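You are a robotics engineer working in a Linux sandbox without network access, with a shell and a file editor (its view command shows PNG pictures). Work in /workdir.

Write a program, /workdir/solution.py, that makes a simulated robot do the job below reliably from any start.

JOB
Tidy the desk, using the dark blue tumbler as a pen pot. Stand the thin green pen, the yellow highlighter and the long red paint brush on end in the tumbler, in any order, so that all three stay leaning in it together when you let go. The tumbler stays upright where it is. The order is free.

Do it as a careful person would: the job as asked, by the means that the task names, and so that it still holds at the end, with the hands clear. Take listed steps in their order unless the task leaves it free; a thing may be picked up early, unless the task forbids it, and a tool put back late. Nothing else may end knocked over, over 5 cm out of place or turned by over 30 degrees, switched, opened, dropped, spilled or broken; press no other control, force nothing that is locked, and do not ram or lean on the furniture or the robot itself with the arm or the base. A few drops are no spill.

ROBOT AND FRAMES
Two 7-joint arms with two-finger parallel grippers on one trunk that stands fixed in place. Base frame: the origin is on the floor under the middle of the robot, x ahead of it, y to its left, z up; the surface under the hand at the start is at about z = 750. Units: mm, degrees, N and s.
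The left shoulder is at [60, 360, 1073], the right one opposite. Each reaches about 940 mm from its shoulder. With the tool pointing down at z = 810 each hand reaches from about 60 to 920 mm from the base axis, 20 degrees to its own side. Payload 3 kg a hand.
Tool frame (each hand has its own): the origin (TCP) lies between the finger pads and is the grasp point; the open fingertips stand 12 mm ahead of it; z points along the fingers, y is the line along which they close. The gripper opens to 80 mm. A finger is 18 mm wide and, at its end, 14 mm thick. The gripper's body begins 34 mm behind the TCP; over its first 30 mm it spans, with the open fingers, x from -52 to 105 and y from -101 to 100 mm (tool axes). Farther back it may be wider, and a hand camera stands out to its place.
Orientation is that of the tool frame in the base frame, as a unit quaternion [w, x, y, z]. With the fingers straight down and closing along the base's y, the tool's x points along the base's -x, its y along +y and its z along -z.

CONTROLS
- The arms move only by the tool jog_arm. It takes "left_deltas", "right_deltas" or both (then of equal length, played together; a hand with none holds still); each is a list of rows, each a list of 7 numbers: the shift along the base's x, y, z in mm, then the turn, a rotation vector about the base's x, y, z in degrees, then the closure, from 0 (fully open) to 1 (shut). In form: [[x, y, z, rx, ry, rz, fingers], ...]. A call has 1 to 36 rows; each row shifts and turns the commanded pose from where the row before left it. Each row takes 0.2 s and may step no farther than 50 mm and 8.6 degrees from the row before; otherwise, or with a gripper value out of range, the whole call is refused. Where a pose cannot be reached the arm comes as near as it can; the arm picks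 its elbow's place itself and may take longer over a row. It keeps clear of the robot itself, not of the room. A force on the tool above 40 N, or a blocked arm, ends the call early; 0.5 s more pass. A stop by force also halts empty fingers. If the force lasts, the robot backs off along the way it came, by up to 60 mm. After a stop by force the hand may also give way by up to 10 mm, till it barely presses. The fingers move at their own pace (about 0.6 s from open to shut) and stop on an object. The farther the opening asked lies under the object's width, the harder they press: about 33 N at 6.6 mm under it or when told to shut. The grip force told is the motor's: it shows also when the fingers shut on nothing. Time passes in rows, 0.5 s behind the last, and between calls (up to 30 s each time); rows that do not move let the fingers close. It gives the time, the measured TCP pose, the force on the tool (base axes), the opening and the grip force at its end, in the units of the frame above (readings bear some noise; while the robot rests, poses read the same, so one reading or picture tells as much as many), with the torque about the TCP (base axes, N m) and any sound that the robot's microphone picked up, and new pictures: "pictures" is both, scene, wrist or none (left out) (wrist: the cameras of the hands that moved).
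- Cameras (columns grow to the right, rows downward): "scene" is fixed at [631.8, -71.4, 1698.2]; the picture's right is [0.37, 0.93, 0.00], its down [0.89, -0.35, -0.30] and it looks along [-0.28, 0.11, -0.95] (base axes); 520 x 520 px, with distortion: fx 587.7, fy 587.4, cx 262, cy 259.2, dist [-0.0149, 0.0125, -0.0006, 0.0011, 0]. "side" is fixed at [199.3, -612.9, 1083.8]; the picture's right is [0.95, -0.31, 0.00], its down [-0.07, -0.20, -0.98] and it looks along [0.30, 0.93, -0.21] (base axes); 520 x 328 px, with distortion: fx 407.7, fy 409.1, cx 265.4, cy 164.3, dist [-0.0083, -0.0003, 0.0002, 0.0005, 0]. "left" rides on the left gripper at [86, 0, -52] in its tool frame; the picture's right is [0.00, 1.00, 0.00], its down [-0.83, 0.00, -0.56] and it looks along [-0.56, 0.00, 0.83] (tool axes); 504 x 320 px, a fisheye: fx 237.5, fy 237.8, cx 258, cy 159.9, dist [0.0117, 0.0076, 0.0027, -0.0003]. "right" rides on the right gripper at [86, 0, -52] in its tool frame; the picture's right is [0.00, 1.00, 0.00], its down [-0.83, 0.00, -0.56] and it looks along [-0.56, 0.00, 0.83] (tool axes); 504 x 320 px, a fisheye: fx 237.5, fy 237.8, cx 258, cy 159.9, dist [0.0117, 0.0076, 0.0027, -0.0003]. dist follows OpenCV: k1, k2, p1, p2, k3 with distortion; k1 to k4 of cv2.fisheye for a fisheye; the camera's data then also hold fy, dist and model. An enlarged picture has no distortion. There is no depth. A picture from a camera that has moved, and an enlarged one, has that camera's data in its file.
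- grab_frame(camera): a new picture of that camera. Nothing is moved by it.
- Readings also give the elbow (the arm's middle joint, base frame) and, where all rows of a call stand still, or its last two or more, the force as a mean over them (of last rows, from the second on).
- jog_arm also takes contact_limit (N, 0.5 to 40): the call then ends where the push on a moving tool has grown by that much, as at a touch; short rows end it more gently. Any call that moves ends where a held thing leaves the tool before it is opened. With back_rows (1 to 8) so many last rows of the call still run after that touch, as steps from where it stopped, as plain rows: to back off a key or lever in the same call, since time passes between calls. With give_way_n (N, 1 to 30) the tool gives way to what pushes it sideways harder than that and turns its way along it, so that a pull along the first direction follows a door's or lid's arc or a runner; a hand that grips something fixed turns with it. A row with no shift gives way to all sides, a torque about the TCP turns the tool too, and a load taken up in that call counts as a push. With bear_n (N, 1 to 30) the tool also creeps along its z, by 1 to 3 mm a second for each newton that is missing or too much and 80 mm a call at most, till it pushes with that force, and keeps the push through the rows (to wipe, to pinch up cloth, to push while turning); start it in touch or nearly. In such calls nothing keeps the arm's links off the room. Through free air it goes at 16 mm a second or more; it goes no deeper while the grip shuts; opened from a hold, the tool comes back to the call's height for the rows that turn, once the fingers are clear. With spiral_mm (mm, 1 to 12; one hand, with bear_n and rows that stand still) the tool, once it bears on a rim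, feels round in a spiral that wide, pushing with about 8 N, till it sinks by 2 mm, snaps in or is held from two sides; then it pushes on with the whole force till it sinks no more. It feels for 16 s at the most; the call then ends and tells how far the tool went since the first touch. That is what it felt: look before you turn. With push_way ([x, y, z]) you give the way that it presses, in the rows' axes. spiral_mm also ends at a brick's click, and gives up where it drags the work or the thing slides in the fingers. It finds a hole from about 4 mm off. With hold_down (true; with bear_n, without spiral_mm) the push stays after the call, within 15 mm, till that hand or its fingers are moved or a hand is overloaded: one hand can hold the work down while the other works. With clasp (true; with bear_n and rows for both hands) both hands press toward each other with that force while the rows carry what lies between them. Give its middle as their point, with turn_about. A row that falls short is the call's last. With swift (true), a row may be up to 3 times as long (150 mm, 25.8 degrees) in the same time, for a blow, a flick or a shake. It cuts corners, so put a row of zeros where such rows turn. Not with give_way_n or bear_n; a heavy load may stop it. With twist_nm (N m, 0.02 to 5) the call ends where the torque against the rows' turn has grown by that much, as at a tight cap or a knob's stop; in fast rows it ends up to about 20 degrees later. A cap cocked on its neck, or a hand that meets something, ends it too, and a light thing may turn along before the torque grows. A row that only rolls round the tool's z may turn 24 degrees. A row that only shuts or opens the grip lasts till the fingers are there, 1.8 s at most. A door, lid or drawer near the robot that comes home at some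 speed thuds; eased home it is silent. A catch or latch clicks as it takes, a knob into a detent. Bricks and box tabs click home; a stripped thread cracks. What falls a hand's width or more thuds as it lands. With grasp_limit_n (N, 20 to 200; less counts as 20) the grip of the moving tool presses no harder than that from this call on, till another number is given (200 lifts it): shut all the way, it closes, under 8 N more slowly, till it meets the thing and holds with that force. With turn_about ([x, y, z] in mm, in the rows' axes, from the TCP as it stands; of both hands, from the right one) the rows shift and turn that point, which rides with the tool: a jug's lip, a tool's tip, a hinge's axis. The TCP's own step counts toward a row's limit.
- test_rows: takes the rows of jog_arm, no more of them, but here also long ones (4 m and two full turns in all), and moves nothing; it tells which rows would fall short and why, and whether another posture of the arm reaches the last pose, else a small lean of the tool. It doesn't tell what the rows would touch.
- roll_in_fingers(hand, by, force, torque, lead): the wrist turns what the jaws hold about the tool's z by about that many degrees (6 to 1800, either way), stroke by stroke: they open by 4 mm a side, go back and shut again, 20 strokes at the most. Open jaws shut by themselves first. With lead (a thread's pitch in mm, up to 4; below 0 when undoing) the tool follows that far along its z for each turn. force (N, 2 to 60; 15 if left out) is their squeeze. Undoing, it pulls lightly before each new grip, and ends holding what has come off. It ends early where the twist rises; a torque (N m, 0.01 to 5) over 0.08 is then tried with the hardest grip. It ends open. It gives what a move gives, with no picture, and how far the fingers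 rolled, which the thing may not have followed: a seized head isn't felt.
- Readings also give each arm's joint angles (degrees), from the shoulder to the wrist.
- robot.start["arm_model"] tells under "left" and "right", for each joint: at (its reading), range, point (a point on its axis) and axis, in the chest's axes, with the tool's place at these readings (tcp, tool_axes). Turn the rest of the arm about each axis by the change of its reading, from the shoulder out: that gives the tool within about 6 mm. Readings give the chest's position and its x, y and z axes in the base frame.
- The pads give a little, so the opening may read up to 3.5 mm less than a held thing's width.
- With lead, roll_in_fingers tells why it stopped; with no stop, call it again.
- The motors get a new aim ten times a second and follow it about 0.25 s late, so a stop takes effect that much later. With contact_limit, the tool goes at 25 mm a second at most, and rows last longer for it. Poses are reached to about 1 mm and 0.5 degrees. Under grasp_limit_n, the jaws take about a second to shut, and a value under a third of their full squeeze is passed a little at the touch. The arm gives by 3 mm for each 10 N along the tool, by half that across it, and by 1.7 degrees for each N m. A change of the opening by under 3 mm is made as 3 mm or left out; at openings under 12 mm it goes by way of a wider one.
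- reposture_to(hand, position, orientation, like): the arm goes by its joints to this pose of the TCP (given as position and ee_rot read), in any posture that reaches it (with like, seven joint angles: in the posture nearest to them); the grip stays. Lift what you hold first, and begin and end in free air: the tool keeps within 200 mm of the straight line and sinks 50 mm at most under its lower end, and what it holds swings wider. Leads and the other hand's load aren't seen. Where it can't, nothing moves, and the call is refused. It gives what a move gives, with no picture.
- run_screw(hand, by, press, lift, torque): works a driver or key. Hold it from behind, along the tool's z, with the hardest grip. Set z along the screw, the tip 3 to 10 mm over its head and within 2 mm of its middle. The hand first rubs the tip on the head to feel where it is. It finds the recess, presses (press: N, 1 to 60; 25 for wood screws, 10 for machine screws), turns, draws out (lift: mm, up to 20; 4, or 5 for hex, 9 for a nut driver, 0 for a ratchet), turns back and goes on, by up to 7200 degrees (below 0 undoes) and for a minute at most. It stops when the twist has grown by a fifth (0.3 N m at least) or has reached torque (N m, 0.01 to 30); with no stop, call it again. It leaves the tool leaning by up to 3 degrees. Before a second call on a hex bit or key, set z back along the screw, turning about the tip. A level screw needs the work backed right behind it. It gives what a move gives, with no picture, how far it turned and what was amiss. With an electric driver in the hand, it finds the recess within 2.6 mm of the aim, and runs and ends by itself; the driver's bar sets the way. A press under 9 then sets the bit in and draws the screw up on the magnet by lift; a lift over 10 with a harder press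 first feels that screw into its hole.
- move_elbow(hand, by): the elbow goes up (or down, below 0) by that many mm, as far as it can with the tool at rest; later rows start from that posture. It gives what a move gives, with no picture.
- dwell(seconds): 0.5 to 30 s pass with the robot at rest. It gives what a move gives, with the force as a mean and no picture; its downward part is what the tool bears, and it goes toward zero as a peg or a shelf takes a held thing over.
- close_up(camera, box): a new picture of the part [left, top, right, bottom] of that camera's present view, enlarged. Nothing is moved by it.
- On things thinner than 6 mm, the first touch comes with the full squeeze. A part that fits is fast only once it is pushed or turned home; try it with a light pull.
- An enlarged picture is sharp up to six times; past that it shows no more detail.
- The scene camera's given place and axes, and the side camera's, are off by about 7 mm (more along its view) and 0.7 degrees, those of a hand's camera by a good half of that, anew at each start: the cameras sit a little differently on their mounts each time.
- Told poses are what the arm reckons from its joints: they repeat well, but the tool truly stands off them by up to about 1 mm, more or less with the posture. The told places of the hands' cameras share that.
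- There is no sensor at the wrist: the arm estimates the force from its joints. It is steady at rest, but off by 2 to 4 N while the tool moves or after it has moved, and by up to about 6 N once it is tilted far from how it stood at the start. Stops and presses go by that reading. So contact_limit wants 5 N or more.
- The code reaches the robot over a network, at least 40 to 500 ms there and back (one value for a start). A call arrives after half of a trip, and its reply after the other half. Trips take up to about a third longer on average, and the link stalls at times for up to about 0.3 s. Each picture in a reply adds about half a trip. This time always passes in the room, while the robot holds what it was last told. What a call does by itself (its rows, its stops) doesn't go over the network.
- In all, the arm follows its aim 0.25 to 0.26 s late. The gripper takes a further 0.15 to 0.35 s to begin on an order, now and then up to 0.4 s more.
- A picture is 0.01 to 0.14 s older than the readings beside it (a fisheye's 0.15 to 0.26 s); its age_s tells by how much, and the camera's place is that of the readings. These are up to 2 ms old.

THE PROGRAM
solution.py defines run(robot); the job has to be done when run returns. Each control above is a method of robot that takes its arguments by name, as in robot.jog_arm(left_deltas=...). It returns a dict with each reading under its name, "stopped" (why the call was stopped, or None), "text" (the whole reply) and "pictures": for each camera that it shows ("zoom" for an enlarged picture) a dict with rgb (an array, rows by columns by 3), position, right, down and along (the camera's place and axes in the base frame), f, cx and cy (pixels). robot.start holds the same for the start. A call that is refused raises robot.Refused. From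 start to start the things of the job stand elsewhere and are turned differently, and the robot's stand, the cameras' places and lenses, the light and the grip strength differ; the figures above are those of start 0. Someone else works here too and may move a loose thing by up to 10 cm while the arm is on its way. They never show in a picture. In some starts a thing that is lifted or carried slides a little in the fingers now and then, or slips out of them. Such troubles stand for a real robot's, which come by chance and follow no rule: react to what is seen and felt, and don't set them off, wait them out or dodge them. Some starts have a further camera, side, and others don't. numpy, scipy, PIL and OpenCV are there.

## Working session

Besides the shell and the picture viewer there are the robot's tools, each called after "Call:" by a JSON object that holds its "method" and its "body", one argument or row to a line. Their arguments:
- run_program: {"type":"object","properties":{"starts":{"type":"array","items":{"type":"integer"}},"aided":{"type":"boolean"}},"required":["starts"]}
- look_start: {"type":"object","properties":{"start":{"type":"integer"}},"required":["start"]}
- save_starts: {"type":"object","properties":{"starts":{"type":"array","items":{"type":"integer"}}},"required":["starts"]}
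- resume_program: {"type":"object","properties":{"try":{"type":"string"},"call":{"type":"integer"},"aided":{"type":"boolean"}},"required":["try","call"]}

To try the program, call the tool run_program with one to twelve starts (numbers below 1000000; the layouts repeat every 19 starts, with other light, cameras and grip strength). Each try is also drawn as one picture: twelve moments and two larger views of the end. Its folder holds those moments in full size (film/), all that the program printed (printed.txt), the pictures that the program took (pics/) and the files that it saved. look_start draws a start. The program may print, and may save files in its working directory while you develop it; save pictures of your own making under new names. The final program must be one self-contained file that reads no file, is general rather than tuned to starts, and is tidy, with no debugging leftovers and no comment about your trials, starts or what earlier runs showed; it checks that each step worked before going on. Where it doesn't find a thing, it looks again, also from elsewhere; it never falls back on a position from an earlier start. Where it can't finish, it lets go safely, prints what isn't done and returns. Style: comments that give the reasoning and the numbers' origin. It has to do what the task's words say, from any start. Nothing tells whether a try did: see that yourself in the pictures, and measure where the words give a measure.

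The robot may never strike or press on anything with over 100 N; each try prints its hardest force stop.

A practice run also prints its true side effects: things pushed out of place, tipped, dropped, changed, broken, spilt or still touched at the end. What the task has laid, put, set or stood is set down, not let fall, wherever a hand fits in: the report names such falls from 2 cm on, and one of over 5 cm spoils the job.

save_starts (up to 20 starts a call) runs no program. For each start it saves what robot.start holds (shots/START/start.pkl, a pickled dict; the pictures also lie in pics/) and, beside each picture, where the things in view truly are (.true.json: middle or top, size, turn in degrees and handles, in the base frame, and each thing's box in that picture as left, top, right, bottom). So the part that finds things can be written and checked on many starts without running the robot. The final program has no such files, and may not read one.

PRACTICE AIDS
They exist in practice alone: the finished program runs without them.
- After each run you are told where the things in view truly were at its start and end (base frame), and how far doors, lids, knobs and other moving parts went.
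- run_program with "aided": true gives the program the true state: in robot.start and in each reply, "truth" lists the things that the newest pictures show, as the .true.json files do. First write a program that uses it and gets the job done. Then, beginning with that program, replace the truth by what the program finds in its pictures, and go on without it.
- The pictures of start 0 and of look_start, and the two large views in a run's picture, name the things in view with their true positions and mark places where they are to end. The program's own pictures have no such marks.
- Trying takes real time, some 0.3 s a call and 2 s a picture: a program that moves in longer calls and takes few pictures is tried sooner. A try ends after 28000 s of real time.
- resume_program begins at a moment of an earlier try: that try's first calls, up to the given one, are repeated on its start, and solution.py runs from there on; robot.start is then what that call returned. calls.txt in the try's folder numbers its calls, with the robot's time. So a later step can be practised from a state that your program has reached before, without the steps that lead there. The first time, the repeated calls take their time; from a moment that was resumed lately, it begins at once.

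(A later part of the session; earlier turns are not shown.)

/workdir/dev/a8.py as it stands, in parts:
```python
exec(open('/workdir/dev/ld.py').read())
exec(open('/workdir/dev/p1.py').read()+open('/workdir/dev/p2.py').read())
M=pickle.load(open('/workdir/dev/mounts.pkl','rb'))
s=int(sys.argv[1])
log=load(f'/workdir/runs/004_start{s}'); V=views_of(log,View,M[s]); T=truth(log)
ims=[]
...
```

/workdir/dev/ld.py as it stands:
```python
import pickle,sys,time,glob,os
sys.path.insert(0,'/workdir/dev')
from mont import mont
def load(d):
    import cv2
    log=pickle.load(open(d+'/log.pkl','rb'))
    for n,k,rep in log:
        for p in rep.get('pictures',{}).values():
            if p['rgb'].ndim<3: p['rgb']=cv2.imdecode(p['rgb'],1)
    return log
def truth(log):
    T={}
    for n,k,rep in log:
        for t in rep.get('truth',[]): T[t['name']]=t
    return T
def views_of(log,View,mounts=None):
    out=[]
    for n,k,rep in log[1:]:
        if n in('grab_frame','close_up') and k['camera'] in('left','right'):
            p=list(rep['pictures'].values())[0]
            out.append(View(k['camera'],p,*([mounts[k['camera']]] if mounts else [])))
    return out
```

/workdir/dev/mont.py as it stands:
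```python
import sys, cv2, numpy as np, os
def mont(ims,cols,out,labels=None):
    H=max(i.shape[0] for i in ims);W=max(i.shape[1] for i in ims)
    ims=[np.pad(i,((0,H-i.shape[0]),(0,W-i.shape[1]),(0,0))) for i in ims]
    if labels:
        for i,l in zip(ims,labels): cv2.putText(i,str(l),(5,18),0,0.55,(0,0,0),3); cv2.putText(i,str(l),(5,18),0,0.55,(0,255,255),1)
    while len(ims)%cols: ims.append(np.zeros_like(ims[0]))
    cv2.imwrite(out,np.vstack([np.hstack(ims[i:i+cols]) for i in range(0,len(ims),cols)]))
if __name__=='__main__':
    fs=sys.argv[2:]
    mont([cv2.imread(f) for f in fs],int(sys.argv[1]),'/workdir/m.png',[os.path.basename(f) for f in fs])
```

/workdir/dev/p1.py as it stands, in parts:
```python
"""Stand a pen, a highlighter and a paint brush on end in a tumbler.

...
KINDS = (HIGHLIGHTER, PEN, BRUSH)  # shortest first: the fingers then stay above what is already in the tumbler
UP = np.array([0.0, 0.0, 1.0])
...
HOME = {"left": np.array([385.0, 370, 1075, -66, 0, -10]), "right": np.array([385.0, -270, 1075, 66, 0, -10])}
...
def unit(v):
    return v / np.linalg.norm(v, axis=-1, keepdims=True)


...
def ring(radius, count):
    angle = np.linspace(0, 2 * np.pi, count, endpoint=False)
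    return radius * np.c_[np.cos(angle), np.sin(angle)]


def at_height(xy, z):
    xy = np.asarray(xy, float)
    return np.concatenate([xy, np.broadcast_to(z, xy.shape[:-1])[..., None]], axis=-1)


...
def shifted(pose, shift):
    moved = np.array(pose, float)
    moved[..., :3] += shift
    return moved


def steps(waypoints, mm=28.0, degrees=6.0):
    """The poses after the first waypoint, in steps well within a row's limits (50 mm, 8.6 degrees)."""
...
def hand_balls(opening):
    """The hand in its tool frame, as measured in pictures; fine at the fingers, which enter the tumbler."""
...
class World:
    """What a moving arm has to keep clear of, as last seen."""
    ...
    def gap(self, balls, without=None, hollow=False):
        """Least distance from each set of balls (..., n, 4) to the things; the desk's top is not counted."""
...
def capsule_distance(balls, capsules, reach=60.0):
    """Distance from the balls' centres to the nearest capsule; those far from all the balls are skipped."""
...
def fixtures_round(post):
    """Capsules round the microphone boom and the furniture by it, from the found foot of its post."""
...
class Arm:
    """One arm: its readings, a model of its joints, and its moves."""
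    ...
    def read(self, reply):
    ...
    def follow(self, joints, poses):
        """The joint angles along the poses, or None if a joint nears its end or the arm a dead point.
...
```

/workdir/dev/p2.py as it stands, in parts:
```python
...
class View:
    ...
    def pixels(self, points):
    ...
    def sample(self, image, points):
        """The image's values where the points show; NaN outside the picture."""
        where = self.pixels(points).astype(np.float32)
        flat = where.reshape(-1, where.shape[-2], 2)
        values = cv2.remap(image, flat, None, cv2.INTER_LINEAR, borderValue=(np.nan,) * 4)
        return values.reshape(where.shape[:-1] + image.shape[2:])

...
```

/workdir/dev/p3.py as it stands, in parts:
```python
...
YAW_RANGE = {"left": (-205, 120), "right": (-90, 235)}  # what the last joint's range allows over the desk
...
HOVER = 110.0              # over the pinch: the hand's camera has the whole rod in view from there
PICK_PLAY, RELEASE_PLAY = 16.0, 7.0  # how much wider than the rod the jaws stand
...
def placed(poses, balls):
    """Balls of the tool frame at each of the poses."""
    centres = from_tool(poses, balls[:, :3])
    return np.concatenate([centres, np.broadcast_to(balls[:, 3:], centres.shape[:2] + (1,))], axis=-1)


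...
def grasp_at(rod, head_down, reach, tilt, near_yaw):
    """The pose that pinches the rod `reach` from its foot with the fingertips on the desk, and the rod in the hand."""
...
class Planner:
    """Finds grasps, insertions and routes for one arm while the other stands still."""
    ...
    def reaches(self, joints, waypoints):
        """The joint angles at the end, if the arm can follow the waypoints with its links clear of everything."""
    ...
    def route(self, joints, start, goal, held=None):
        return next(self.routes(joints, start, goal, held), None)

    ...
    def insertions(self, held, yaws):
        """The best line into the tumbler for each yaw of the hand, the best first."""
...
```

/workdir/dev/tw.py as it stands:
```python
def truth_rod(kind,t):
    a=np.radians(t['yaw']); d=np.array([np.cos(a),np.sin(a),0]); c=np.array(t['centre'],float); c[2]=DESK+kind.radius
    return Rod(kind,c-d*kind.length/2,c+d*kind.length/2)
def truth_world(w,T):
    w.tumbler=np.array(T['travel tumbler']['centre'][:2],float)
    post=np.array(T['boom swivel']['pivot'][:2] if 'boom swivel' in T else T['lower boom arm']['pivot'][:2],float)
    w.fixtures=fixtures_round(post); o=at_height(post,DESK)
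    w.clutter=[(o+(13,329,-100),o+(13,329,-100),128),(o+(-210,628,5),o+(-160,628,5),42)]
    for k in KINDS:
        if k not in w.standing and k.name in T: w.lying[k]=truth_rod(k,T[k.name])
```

View /workdir/m.png

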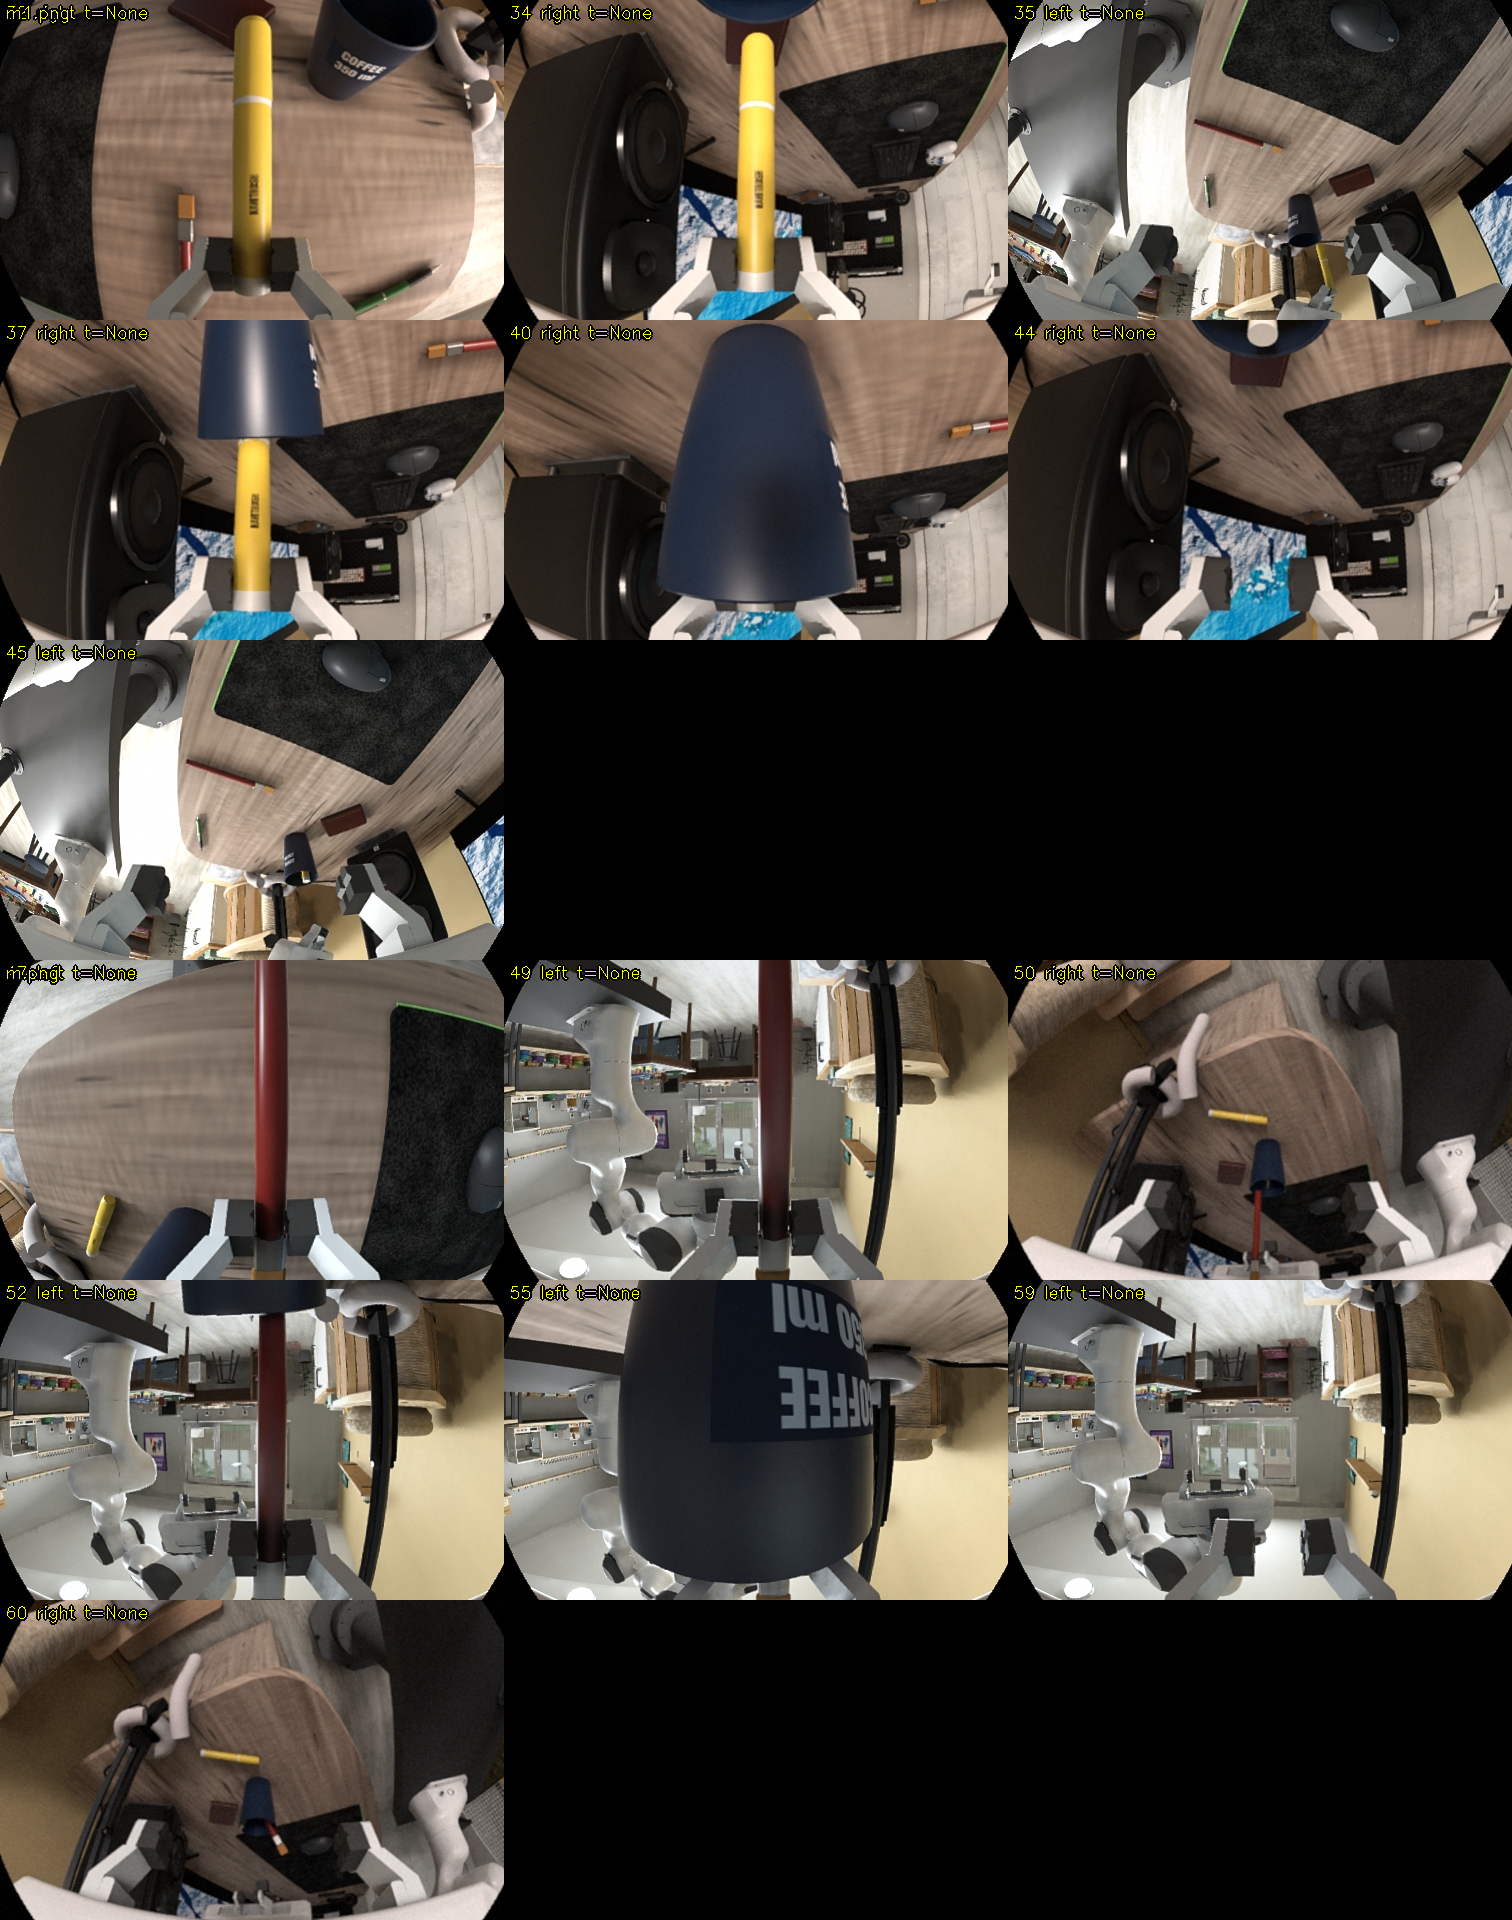

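```bash
cd /workdir && cat > dev/a9.py <<'EOF'
import json
exec(open('/workdir/dev/ld.py').read())
exec(open('/workdir/dev/p1.py').read()+open('/workdir/dev/p3.py').read())
exec(open('/workdir/dev/tw.py').read())
np.set_printoptions(precision=0,suppress=True,linewidth=170)
class R: pass
def go(a,wps):
    tr=a.follow(a.joints,steps([a.pose,*wps])); a.joints=tr[-1]; a.pose=np.array(wps[-1])
for s,ki in((2,0),(4,0),(6,0),(6,1)):
    r=R(); r.start=pickle.load(open(f'/workdir/shots/{s}/start.pkl','rb')); T={}
    for f in glob.glob(f'/workdir/shots/{s}/pics/*.true.json'):
        for t in json.load(open(f))['things']: T[t['name']]=t
    A={h:Arm(r,h) for h in('left','right')}
    for h,a in A.items():
        p=a.pose.copy(); p[0]=min(p[0],HOME[h][0]); go(a,[p,HOME[h]]); a.home_joints=a.joints
    w=World(); truth_world(w,T); P=[Planner(A['left'],A['right'],w),Planner(A['right'],A['left'],w)]
    kind=KINDS[ki]; rod=w.lying[kind]; print('start',s,kind.name,rod.foot,rod.top,w.tumbler,w.fixtures[0][0])
    for (hd,reach,c),tilt in itertools.product(kind.holds,(40,30,20,10,0)):
        pose,held=grasp_at(rod,hd,reach,tilt,0); b=placed(steps([shifted(pose,HOVER*UP),pose],mm=10),hand_balls(2*kind.radius+PICK_PLAY))
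        gaps=[round((capsule_distance(b,[cp])-b[...,3]).min()) for cp in w.fixtures+w.clutter]
        out=[]
        for pl in P:
            lo,hi=YAW_RANGE[pl.arm.side]; pose,held=grasp_at(rod,hd,reach,tilt,(lo+hi)/2); hv=shifted(pose,HOVER*UP)
            rt=pl.route(pl.arm.joints,pl.arm.pose,hv); out.append((round(pose[3]),bool(rt),bool(rt) and pl.reaches(rt[1],[hv,pose]) is not None))
        ins=P[0].insertions(held,[0])
        print(hd,tilt,'gap',round(w.gap(b,kind).min()),gaps,out,'ins',ins and round(ins[0].cost))
EOF
python3 dev/a9.py
```

```text
start 2 highlighter [485. 182. 758.] [553.  80. 758.] [512.  -5.] [ 650. -166.  750.]
True 40 gap 16 [60, 60, 60, 60, 60, 60, 60, 60, 51, 60] [(124, True, True), (124, False, False)] ins 12
True 30 gap 27 [60, 60, 60, 60, 60, 60, 60, 60, 50, 60] [(124, True, True), (124, False, False)] ins 13
True 20 gap 38 [60, 60, 60, 60, 60, 60, 60, 60, 50, 60] [(124, True, True), (124, True, True)] ins []
True 10 gap 44 [60, 60, 60, 60, 60, 60, 60, 60, 49, 60] [(124, False, False), (124, True, True)] ins []
True 0 gap 37 [60, 60, 60, 60, 60, 60, 60, 60, 48, 60] [(124, False, False), (124, True, True)] ins []
False 40 gap -84 [60, 60, 60, 60, 60, 60, 60, 60, 13, 60] [(-56, True, True), (-56, False, False)] ins 12
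False 30 gap -78 [60, 60, 60, 60, 60, 60, 60, 60, 18, 60] [(-56, True, True), (-56, False, False)] ins 13
False 20 gap -74 [60, 60, 60, 60, 60, 60, 60, 60, 20, 60] [(-56, True, True), (-56, False, False)] ins []
False 10 gap -22 [60, 60, 60, 60, 60, 60, 60, 60, 19, 60] [(-56, True, True), (-56, False, False)] ins []
False 0 gap -6 [60, 60, 60, 60, 60, 60, 60, 60, 19, 60] [(-56, True, True), (-56, False, False)] ins []
start 4 highlighter [ 587. -107.  758.] [487. -37. 758.] [523.  51.] [ 650. -216.  750.]
True 40 gap -27 [-27, 60, 60, -1, -14, 60, 60, 60, 60, 60] [(-35, False, False), (-35, False, False)] ins 12
True 30 gap -15 [-15, 60, 60, 8, -7, 60, 60, 60, 60, 60] [(-35, False, False), (-35, False, False)] ins 13
True 20 gap 1 [2, 60, 60, 19, 1, 60, 60, 60, 60, 60] [(-35, False, False), (-35, False, False)] ins []
True 10 gap 8 [22, 60, 60, 29, 8, 60, 60, 60, 60, 60] [(-35, False, False), (-35, False, False)] ins []
True 0 gap 14 [43, 60, 60, 40, 14, 60, 60, 60, 60, 60] [(-35, True, True), (-35, True, True)] ins []
False 40 gap -84 [60, 60, 60, 60, 60, 60, 60, 60, 60, 60] [(-215, True, False), (145, True, True)] ins 12
False 30 gap -78 [60, 60, 60, 60, 60, 60, 60, 60, 60, 60] [(-215, True, True), (145, True, True)] ins 13
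False 20 gap -74 [60, 60, 60, 60, 60, 60, 60, 60, 60, 60] [(-215, True, True), (145, True, True)] ins []
False 10 gap -71 [60, 60, 60, 60, 60, 60, 60, 60, 60, 60] [(-215, True, True), (145, True, True)] ins []
False 0 gap -69 [60, 60, 60, 60, 60, 60, 60, 60, 60, 60] [(-215, True, True), (145, True, True)] ins []
start 6 highlighter [522.  11. 758.] [596. -87. 758.] [423.  30.] [ 650. -266.  750.]
True 40 gap -53 [60, 60, 60, 60, 60, 60, 60, 60, 27, 60] [(127, False, False), (127, True, False)] ins 12
True 30 gap -23 [60, 60, 60, 60, 60, 60, 60, 60, 28, 60] [(127, True, False), (127, True, True)] ins 13
True 20 gap -10 [60, 60, 60, 60, 60, 60, 60, 60, 28, 60] [(127, False, False), (127, True, True)] ins []
True 10 gap 6 [60, 60, 60, 60, 60, 60, 60, 60, 28, 60] [(127, False, False), (127, True, True)] ins []
True 0 gap 22 [60, 60, 60, 60, 60, 60, 60, 60, 26, 60] [(127, False, False), (127, True, True)] ins []
False 40 gap 26 [26, 60, 60, 47, 43, 39, 60, 60, 39, 60] [(-53, False, False), (-53, False, False)] ins 12
False 30 gap 39 [42, 60, 60, 59, 57, 43, 60, 60, 39, 60] [(-53, False, False), (-53, False, False)] ins 13
False 20 gap 38 [60, 60, 60, 60, 60, 48, 60, 60, 38, 60] [(-53, True, True), (-53, False, False)] ins []
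False 10 gap 37 [60, 60, 60, 60, 60, 55, 60, 60, 37, 60] [(-53, True, True), (-53, True, True)] ins []
False 0 gap 35 [60, 60, 60, 60, 60, 60, 60, 60, 35, 60] [(-53, True, True), (-53, True, True)] ins []
start 6 pen [ 343. -166.  755.] [343. -24. 755.] [423.  30.] [ 650. -266.  750.]
True 40 gap 60 [60, 60, 60, 60, 60, 60, 60, 60, 60, 60] [(-90, False, False), (-90, True, True)] ins 0
True 30 gap 60 [60, 60, 60, 60, 60, 60, 60, 60, 60, 60] [(-90, False, False), (-90, True, True)] ins 0
True 20 gap 60 [60, 60, 60, 60, 60, 60, 60, 60, 60, 60] [(-90, False, False), (-90, True, True)] ins 0
True 10 gap 60 [60, 60, 60, 60, 60, 60, 60, 60, 60, 60] [(-90, False, False), (-90, True, True)] ins 13
True 0 gap 51 [60, 60, 60, 60, 60, 60, 60, 60, 60, 60] [(-90, False, False), (-90, True, False)] ins []
False 40 gap -84 [60, 60, 60, 60, 60, 60, 60, 60, 60, 60] [(90, True, True), (90, True, True)] ins 0
False 30 gap -44 [60, 60, 60, 60, 60, 60, 60, 60, 60, 60] [(90, True, True), (90, True, True)] ins 0
False 20 gap -21 [60, 60, 60, 60, 60, 60, 60, 60, 60, 60] [(90, True, True), (90, True, True)] ins 0
False 10 gap -5 [60, 60, 60, 60, 60, 60, 60, 60, 60, 60] [(90, False, False), (90, True, True)] ins 19
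False 0 gap 11 [60, 60, 60, 60, 60, 60, 60, 60, 60, 60] [(90, False, False), (90, True, True)] ins []
```

```bash
cd /workdir && cat > dev/a10.py <<'EOF'
exec(open('/workdir/dev/ld.py').read())
exec(open('/workdir/dev/p1.py').read()+open('/workdir/dev/p2.py').read()+open('/workdir/dev/tw.py').read())
M=pickle.load(open('/workdir/dev/mounts.pkl','rb'))
np.set_printoptions(precision=2,suppress=True,linewidth=170)
S={}
def add(n,cam,px):
    px=px[np.isfinite(px).all(-1)]
    if len(px)>3:
        l=np.log(np.median(px,0)+8); S.setdefault((n,cam),[]).append((l[0]-l[1],l[2]-l[1],l.mean()))
prof={k:[] for k in KINDS}
for s in range(12):
    log=load(f'/workdir/runs/004_start{s}'); V=views_of(log,View,M[s]); T=truth(log)
    for i in (0,1,2,3,4,5,6,8,9,10):
        v=V[i]; im=v.rgb.astype(np.float32)
        ok=lambda P: v.picture.get('model')!='fisheye' or (v.pixels(P)[...,1]<222).all()
        for k in KINDS:
            r=truth_rod(k,T[k.name]); n=np.cross(UP,r.way)
            for nm,a,b in [(k.name,k.paint[0]+10,k.paint[1]-10)]+{'pen':[('grip',97,120)],'highlighter':[('white',2,5)],'paint brush':[('bristle',167,178),('ferrule',146,156)]}[k.name]:
                P=(r.foot+np.linspace(a,b,12)[:,None]*r.way)[None]
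                if ok(P): add(nm,v.camera,v.sample(im,P)[0])
            P=(r.foot+np.linspace(10,100,12)[:,None]*r.way+n*22)[None]
            if ok(P): add('wood',v.camera,v.sample(im,P)[0])
            if i in(4,5,9,10) and ok(r.middle) and unit(v.origin-r.middle)[2]>0.8:
                P=(r.foot+np.arange(-10,k.length+10,1.0)[:,None]*r.way)[None]; p=v.sample(im,P)[0]
                if np.isfinite(p).all(): prof[k].append(p)
        c=np.array(T['travel tumbler']['centre'],float); P=(c+np.linspace(-40,20,12)[:,None]*UP)[None]
        if ok(P): add('tumbler',v.camera,v.sample(im,P)[0])
        B=at_height(T['boom swivel']['pivot'][:2],750)
        for nm,o in(('wallet',(13,329,12)),('mat',(-100,500,3)),('sock',(0,45,30))):
            P=(B+o+at_height(ring(5,12),0))[None]
            if ok(P): add(nm,v.camera,v.sample(im,P)[0])
for k in sorted(S):
    a=np.array(S[k]); print(k,len(a),'R/G',np.percentile(a[:,0],(3,50,97)),'B/G',np.percentile(a[:,1],(3,50,97)),'L',np.percentile(a[:,2],(3,50,97)))
ims=[]
for k in KINDS:
    a=np.array(prof[k]); a=np.vstack([a[:25],np.repeat(np.median(a,0)[None],10,0)]); im=cv2.resize(a.astype(np.uint8)[...,::-1],None,fx=6,fy=4,interpolation=0)
    for x in range(0,k.length+1,10): cv2.line(im,((x+10)*6+3,130),((x+10)*6+3,140),(255,255,0),1); cv2.putText(im,str(x),((x+10)*6-5,125),0,0.35,(255,255,0),1)
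    ims.append(im)
mont(ims,1,'/workdir/m.png')
EOF
python3 dev/a10.py
```

```text
('bristle', 'left') 59 R/G [0.26 0.29 0.37] B/G [-0.55 -0.47 -0.42] L [4.42 4.71 4.93]
('bristle', 'right') 57 R/G [0.25 0.31 0.39] B/G [-0.58 -0.5  -0.34] L [4.16 4.51 4.91]
('ferrule', 'left') 59 R/G [-0.04  0.01  0.1 ] B/G [-0.13 -0.05  0.02] L [4.42 4.9  5.27]
('ferrule', 'right') 56 R/G [-0.03  0.02  0.11] B/G [-0.12 -0.03  0.06] L [3.9  4.54 5.03]
('grip', 'left') 55 R/G [-0.05  0.01  0.13] B/G [-0.09 -0.02  0.04] L [3.27 3.95 4.77]
('grip', 'right') 57 R/G [-0.04  0.03  0.14] B/G [-0.1  -0.03  0.05] L [3.33 3.9  4.45]
('highlighter', 'left') 52 R/G [0.   0.15 0.25] B/G [-0.92 -0.77 -0.27] L [4.   4.66 5.2 ]
('highlighter', 'right') 55 R/G [0.   0.12 0.2 ] B/G [-0.85 -0.74 -0.29] L [4.68 5.03 5.44]
('mat', 'left') 47 R/G [-0.07 -0.01  0.07] B/G [-0.07  0.    0.04] L [3.25 3.62 3.92]
('mat', 'right') 48 R/G [-0.25 -0.02  0.08] B/G [-0.08  0.    0.38] L [2.63 3.6  4.09]
('paint brush', 'left') 56 R/G [0.51 0.75 0.89] B/G [-0.15 -0.07  0.01] L [3.56 3.93 4.78]
('paint brush', 'right') 47 R/G [-0.15  0.68  0.9 ] B/G [-0.13 -0.04  0.07] L [3.63 4.34 4.85]
('pen', 'left') 53 R/G [-0.51 -0.24 -0.05] B/G [-0.53 -0.31 -0.04] L [3.82 4.47 5.29]
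('pen', 'right') 57 R/G [-0.55 -0.4  -0.14] B/G [-0.52 -0.42 -0.25] L [3.88 4.42 4.93]
('sock', 'left') 36 R/G [0.   0.04 0.13] B/G [-0.06 -0.01  0.04] L [4.41 4.75 5.25]
('sock', 'right') 29 R/G [-0.02  0.03  0.1 ] B/G [-0.05  0.01  0.1 ] L [2.22 4.97 5.51]
('tumbler', 'left') 51 R/G [-0.13 -0.01  0.05] B/G [0.04 0.14 0.27] L [2.35 3.53 3.81]
('tumbler', 'right') 52 R/G [-0.28 -0.22  0.02] B/G [0.01 0.34 0.42] L [2.42 4.04 4.45]
('wallet', 'left') 47 R/G [-0.3   0.52  0.62] B/G [-0.25 -0.1   0.36] L [3.33 3.88 4.19]
('wallet', 'right') 45 R/G [-0.11  0.32  0.51] B/G [-0.06  0.02  0.18] L [3.48 3.89 4.52]
('white', 'left') 53 R/G [-0.06  0.02  0.17] B/G [-0.59 -0.04  0.08] L [3.66 4.87 5.33]
('white', 'right') 55 R/G [-0.02  0.02  0.1 ] B/G [-0.37 -0.04  0.01] L [4.85 5.3  5.57]
('wood', 'left') 161 R/G [0.04 0.13 0.22] B/G [-0.19 -0.11 -0.01] L [4.12 4.63 5.26]
('wood', 'right') 159 R/G [-0.13  0.14  0.23] B/G [-0.2  -0.12  0.31] L [3.84 4.51 5.07]
```

View /workdir/m.png

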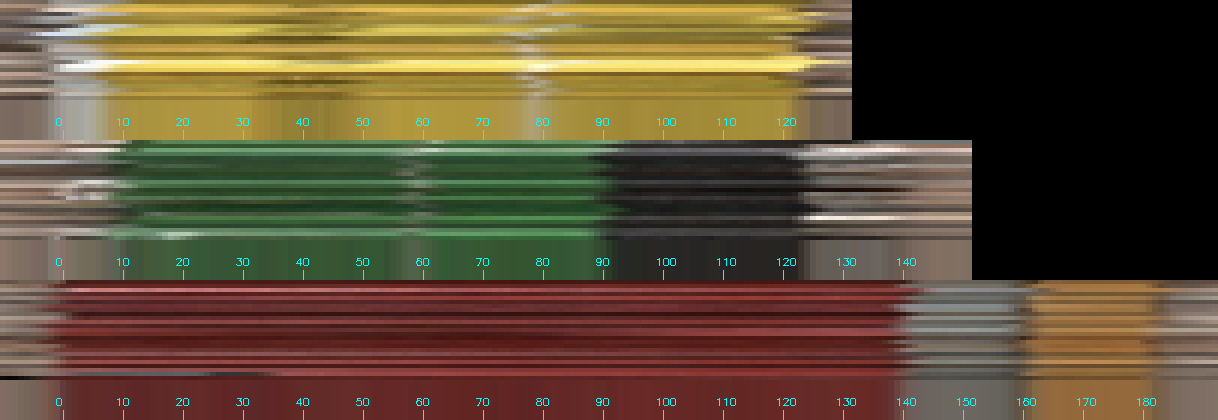

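```bash
cd /workdir && cat > dev/a11.py <<'EOF'
exec(open('/workdir/dev/ld.py').read())
exec(open('/workdir/dev/p1.py').read()+open('/workdir/dev/p2.py').read()+open('/workdir/dev/tw.py').read())
M=pickle.load(open('/workdir/dev/mounts.pkl','rb'))
ims=[]
for s in (0,1,6,9):
    log=load(f'/workdir/runs/004_start{s}'); V=views_of(log,View,M[s]); T=truth(log); B=np.array(T['boom swivel']['pivot'][:2])
    g=np.arange(-125,125,1.0); P=at_height(B+np.stack(np.meshgrid(g,g,indexing='ij'),-1),778)
    for i in (0,2,4,5,8,10):
        im=np.nan_to_num(V[i].sample(V[i].rgb.astype(np.float32),P)).astype(np.uint8)[...,::-1].copy(); cv2.circle(im,(125,125),40,(0,255,0),1); cv2.circle(im,(125,125),1,(0,255,0),2); ims.append(im)
mont(ims,6,'/workdir/m1.png')
ims=[]
for s in (1,6):
    log=load(f'/workdir/runs/004_start{s}'); V=views_of(log,View,M[s]); T=truth(log); B=np.array(T['boom swivel']['pivot'][:2])
    for i in (0,2,8):
        v=V[i]; im=v.rgb[...,::-1].copy()
        for a,b,r in fixtures_round(B):
            for t in np.linspace(0,1,8):
                c=a+t*(b-a); sight=unit(c-v.origin); e1=unit(np.cross(sight,b-a+(1e-3,0,0))); e2=np.cross(sight,e1); R=ring(r,40)
                pts=c+R[:,:1]*e1+R[:,1:]*e2 if t in(0,1) else np.array([c+r*e1,c-r*e1])
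                for p in v.pixels(pts): cv2.circle(im,tuple(int(x) for x in p),1,(0,255,0),-1)
        ims.append(im)
mont(ims,3,'/workdir/m2.png')
a=cv2.imread('/workdir/m1.png');b=cv2.imread('/workdir/m2.png'); cv2.imwrite('/workdir/m.png',np.vstack([np.pad(a,((0,0),(0,12),(0,0))),b]))
EOF
python3 dev/a11.py
```

```text
(no output)
```

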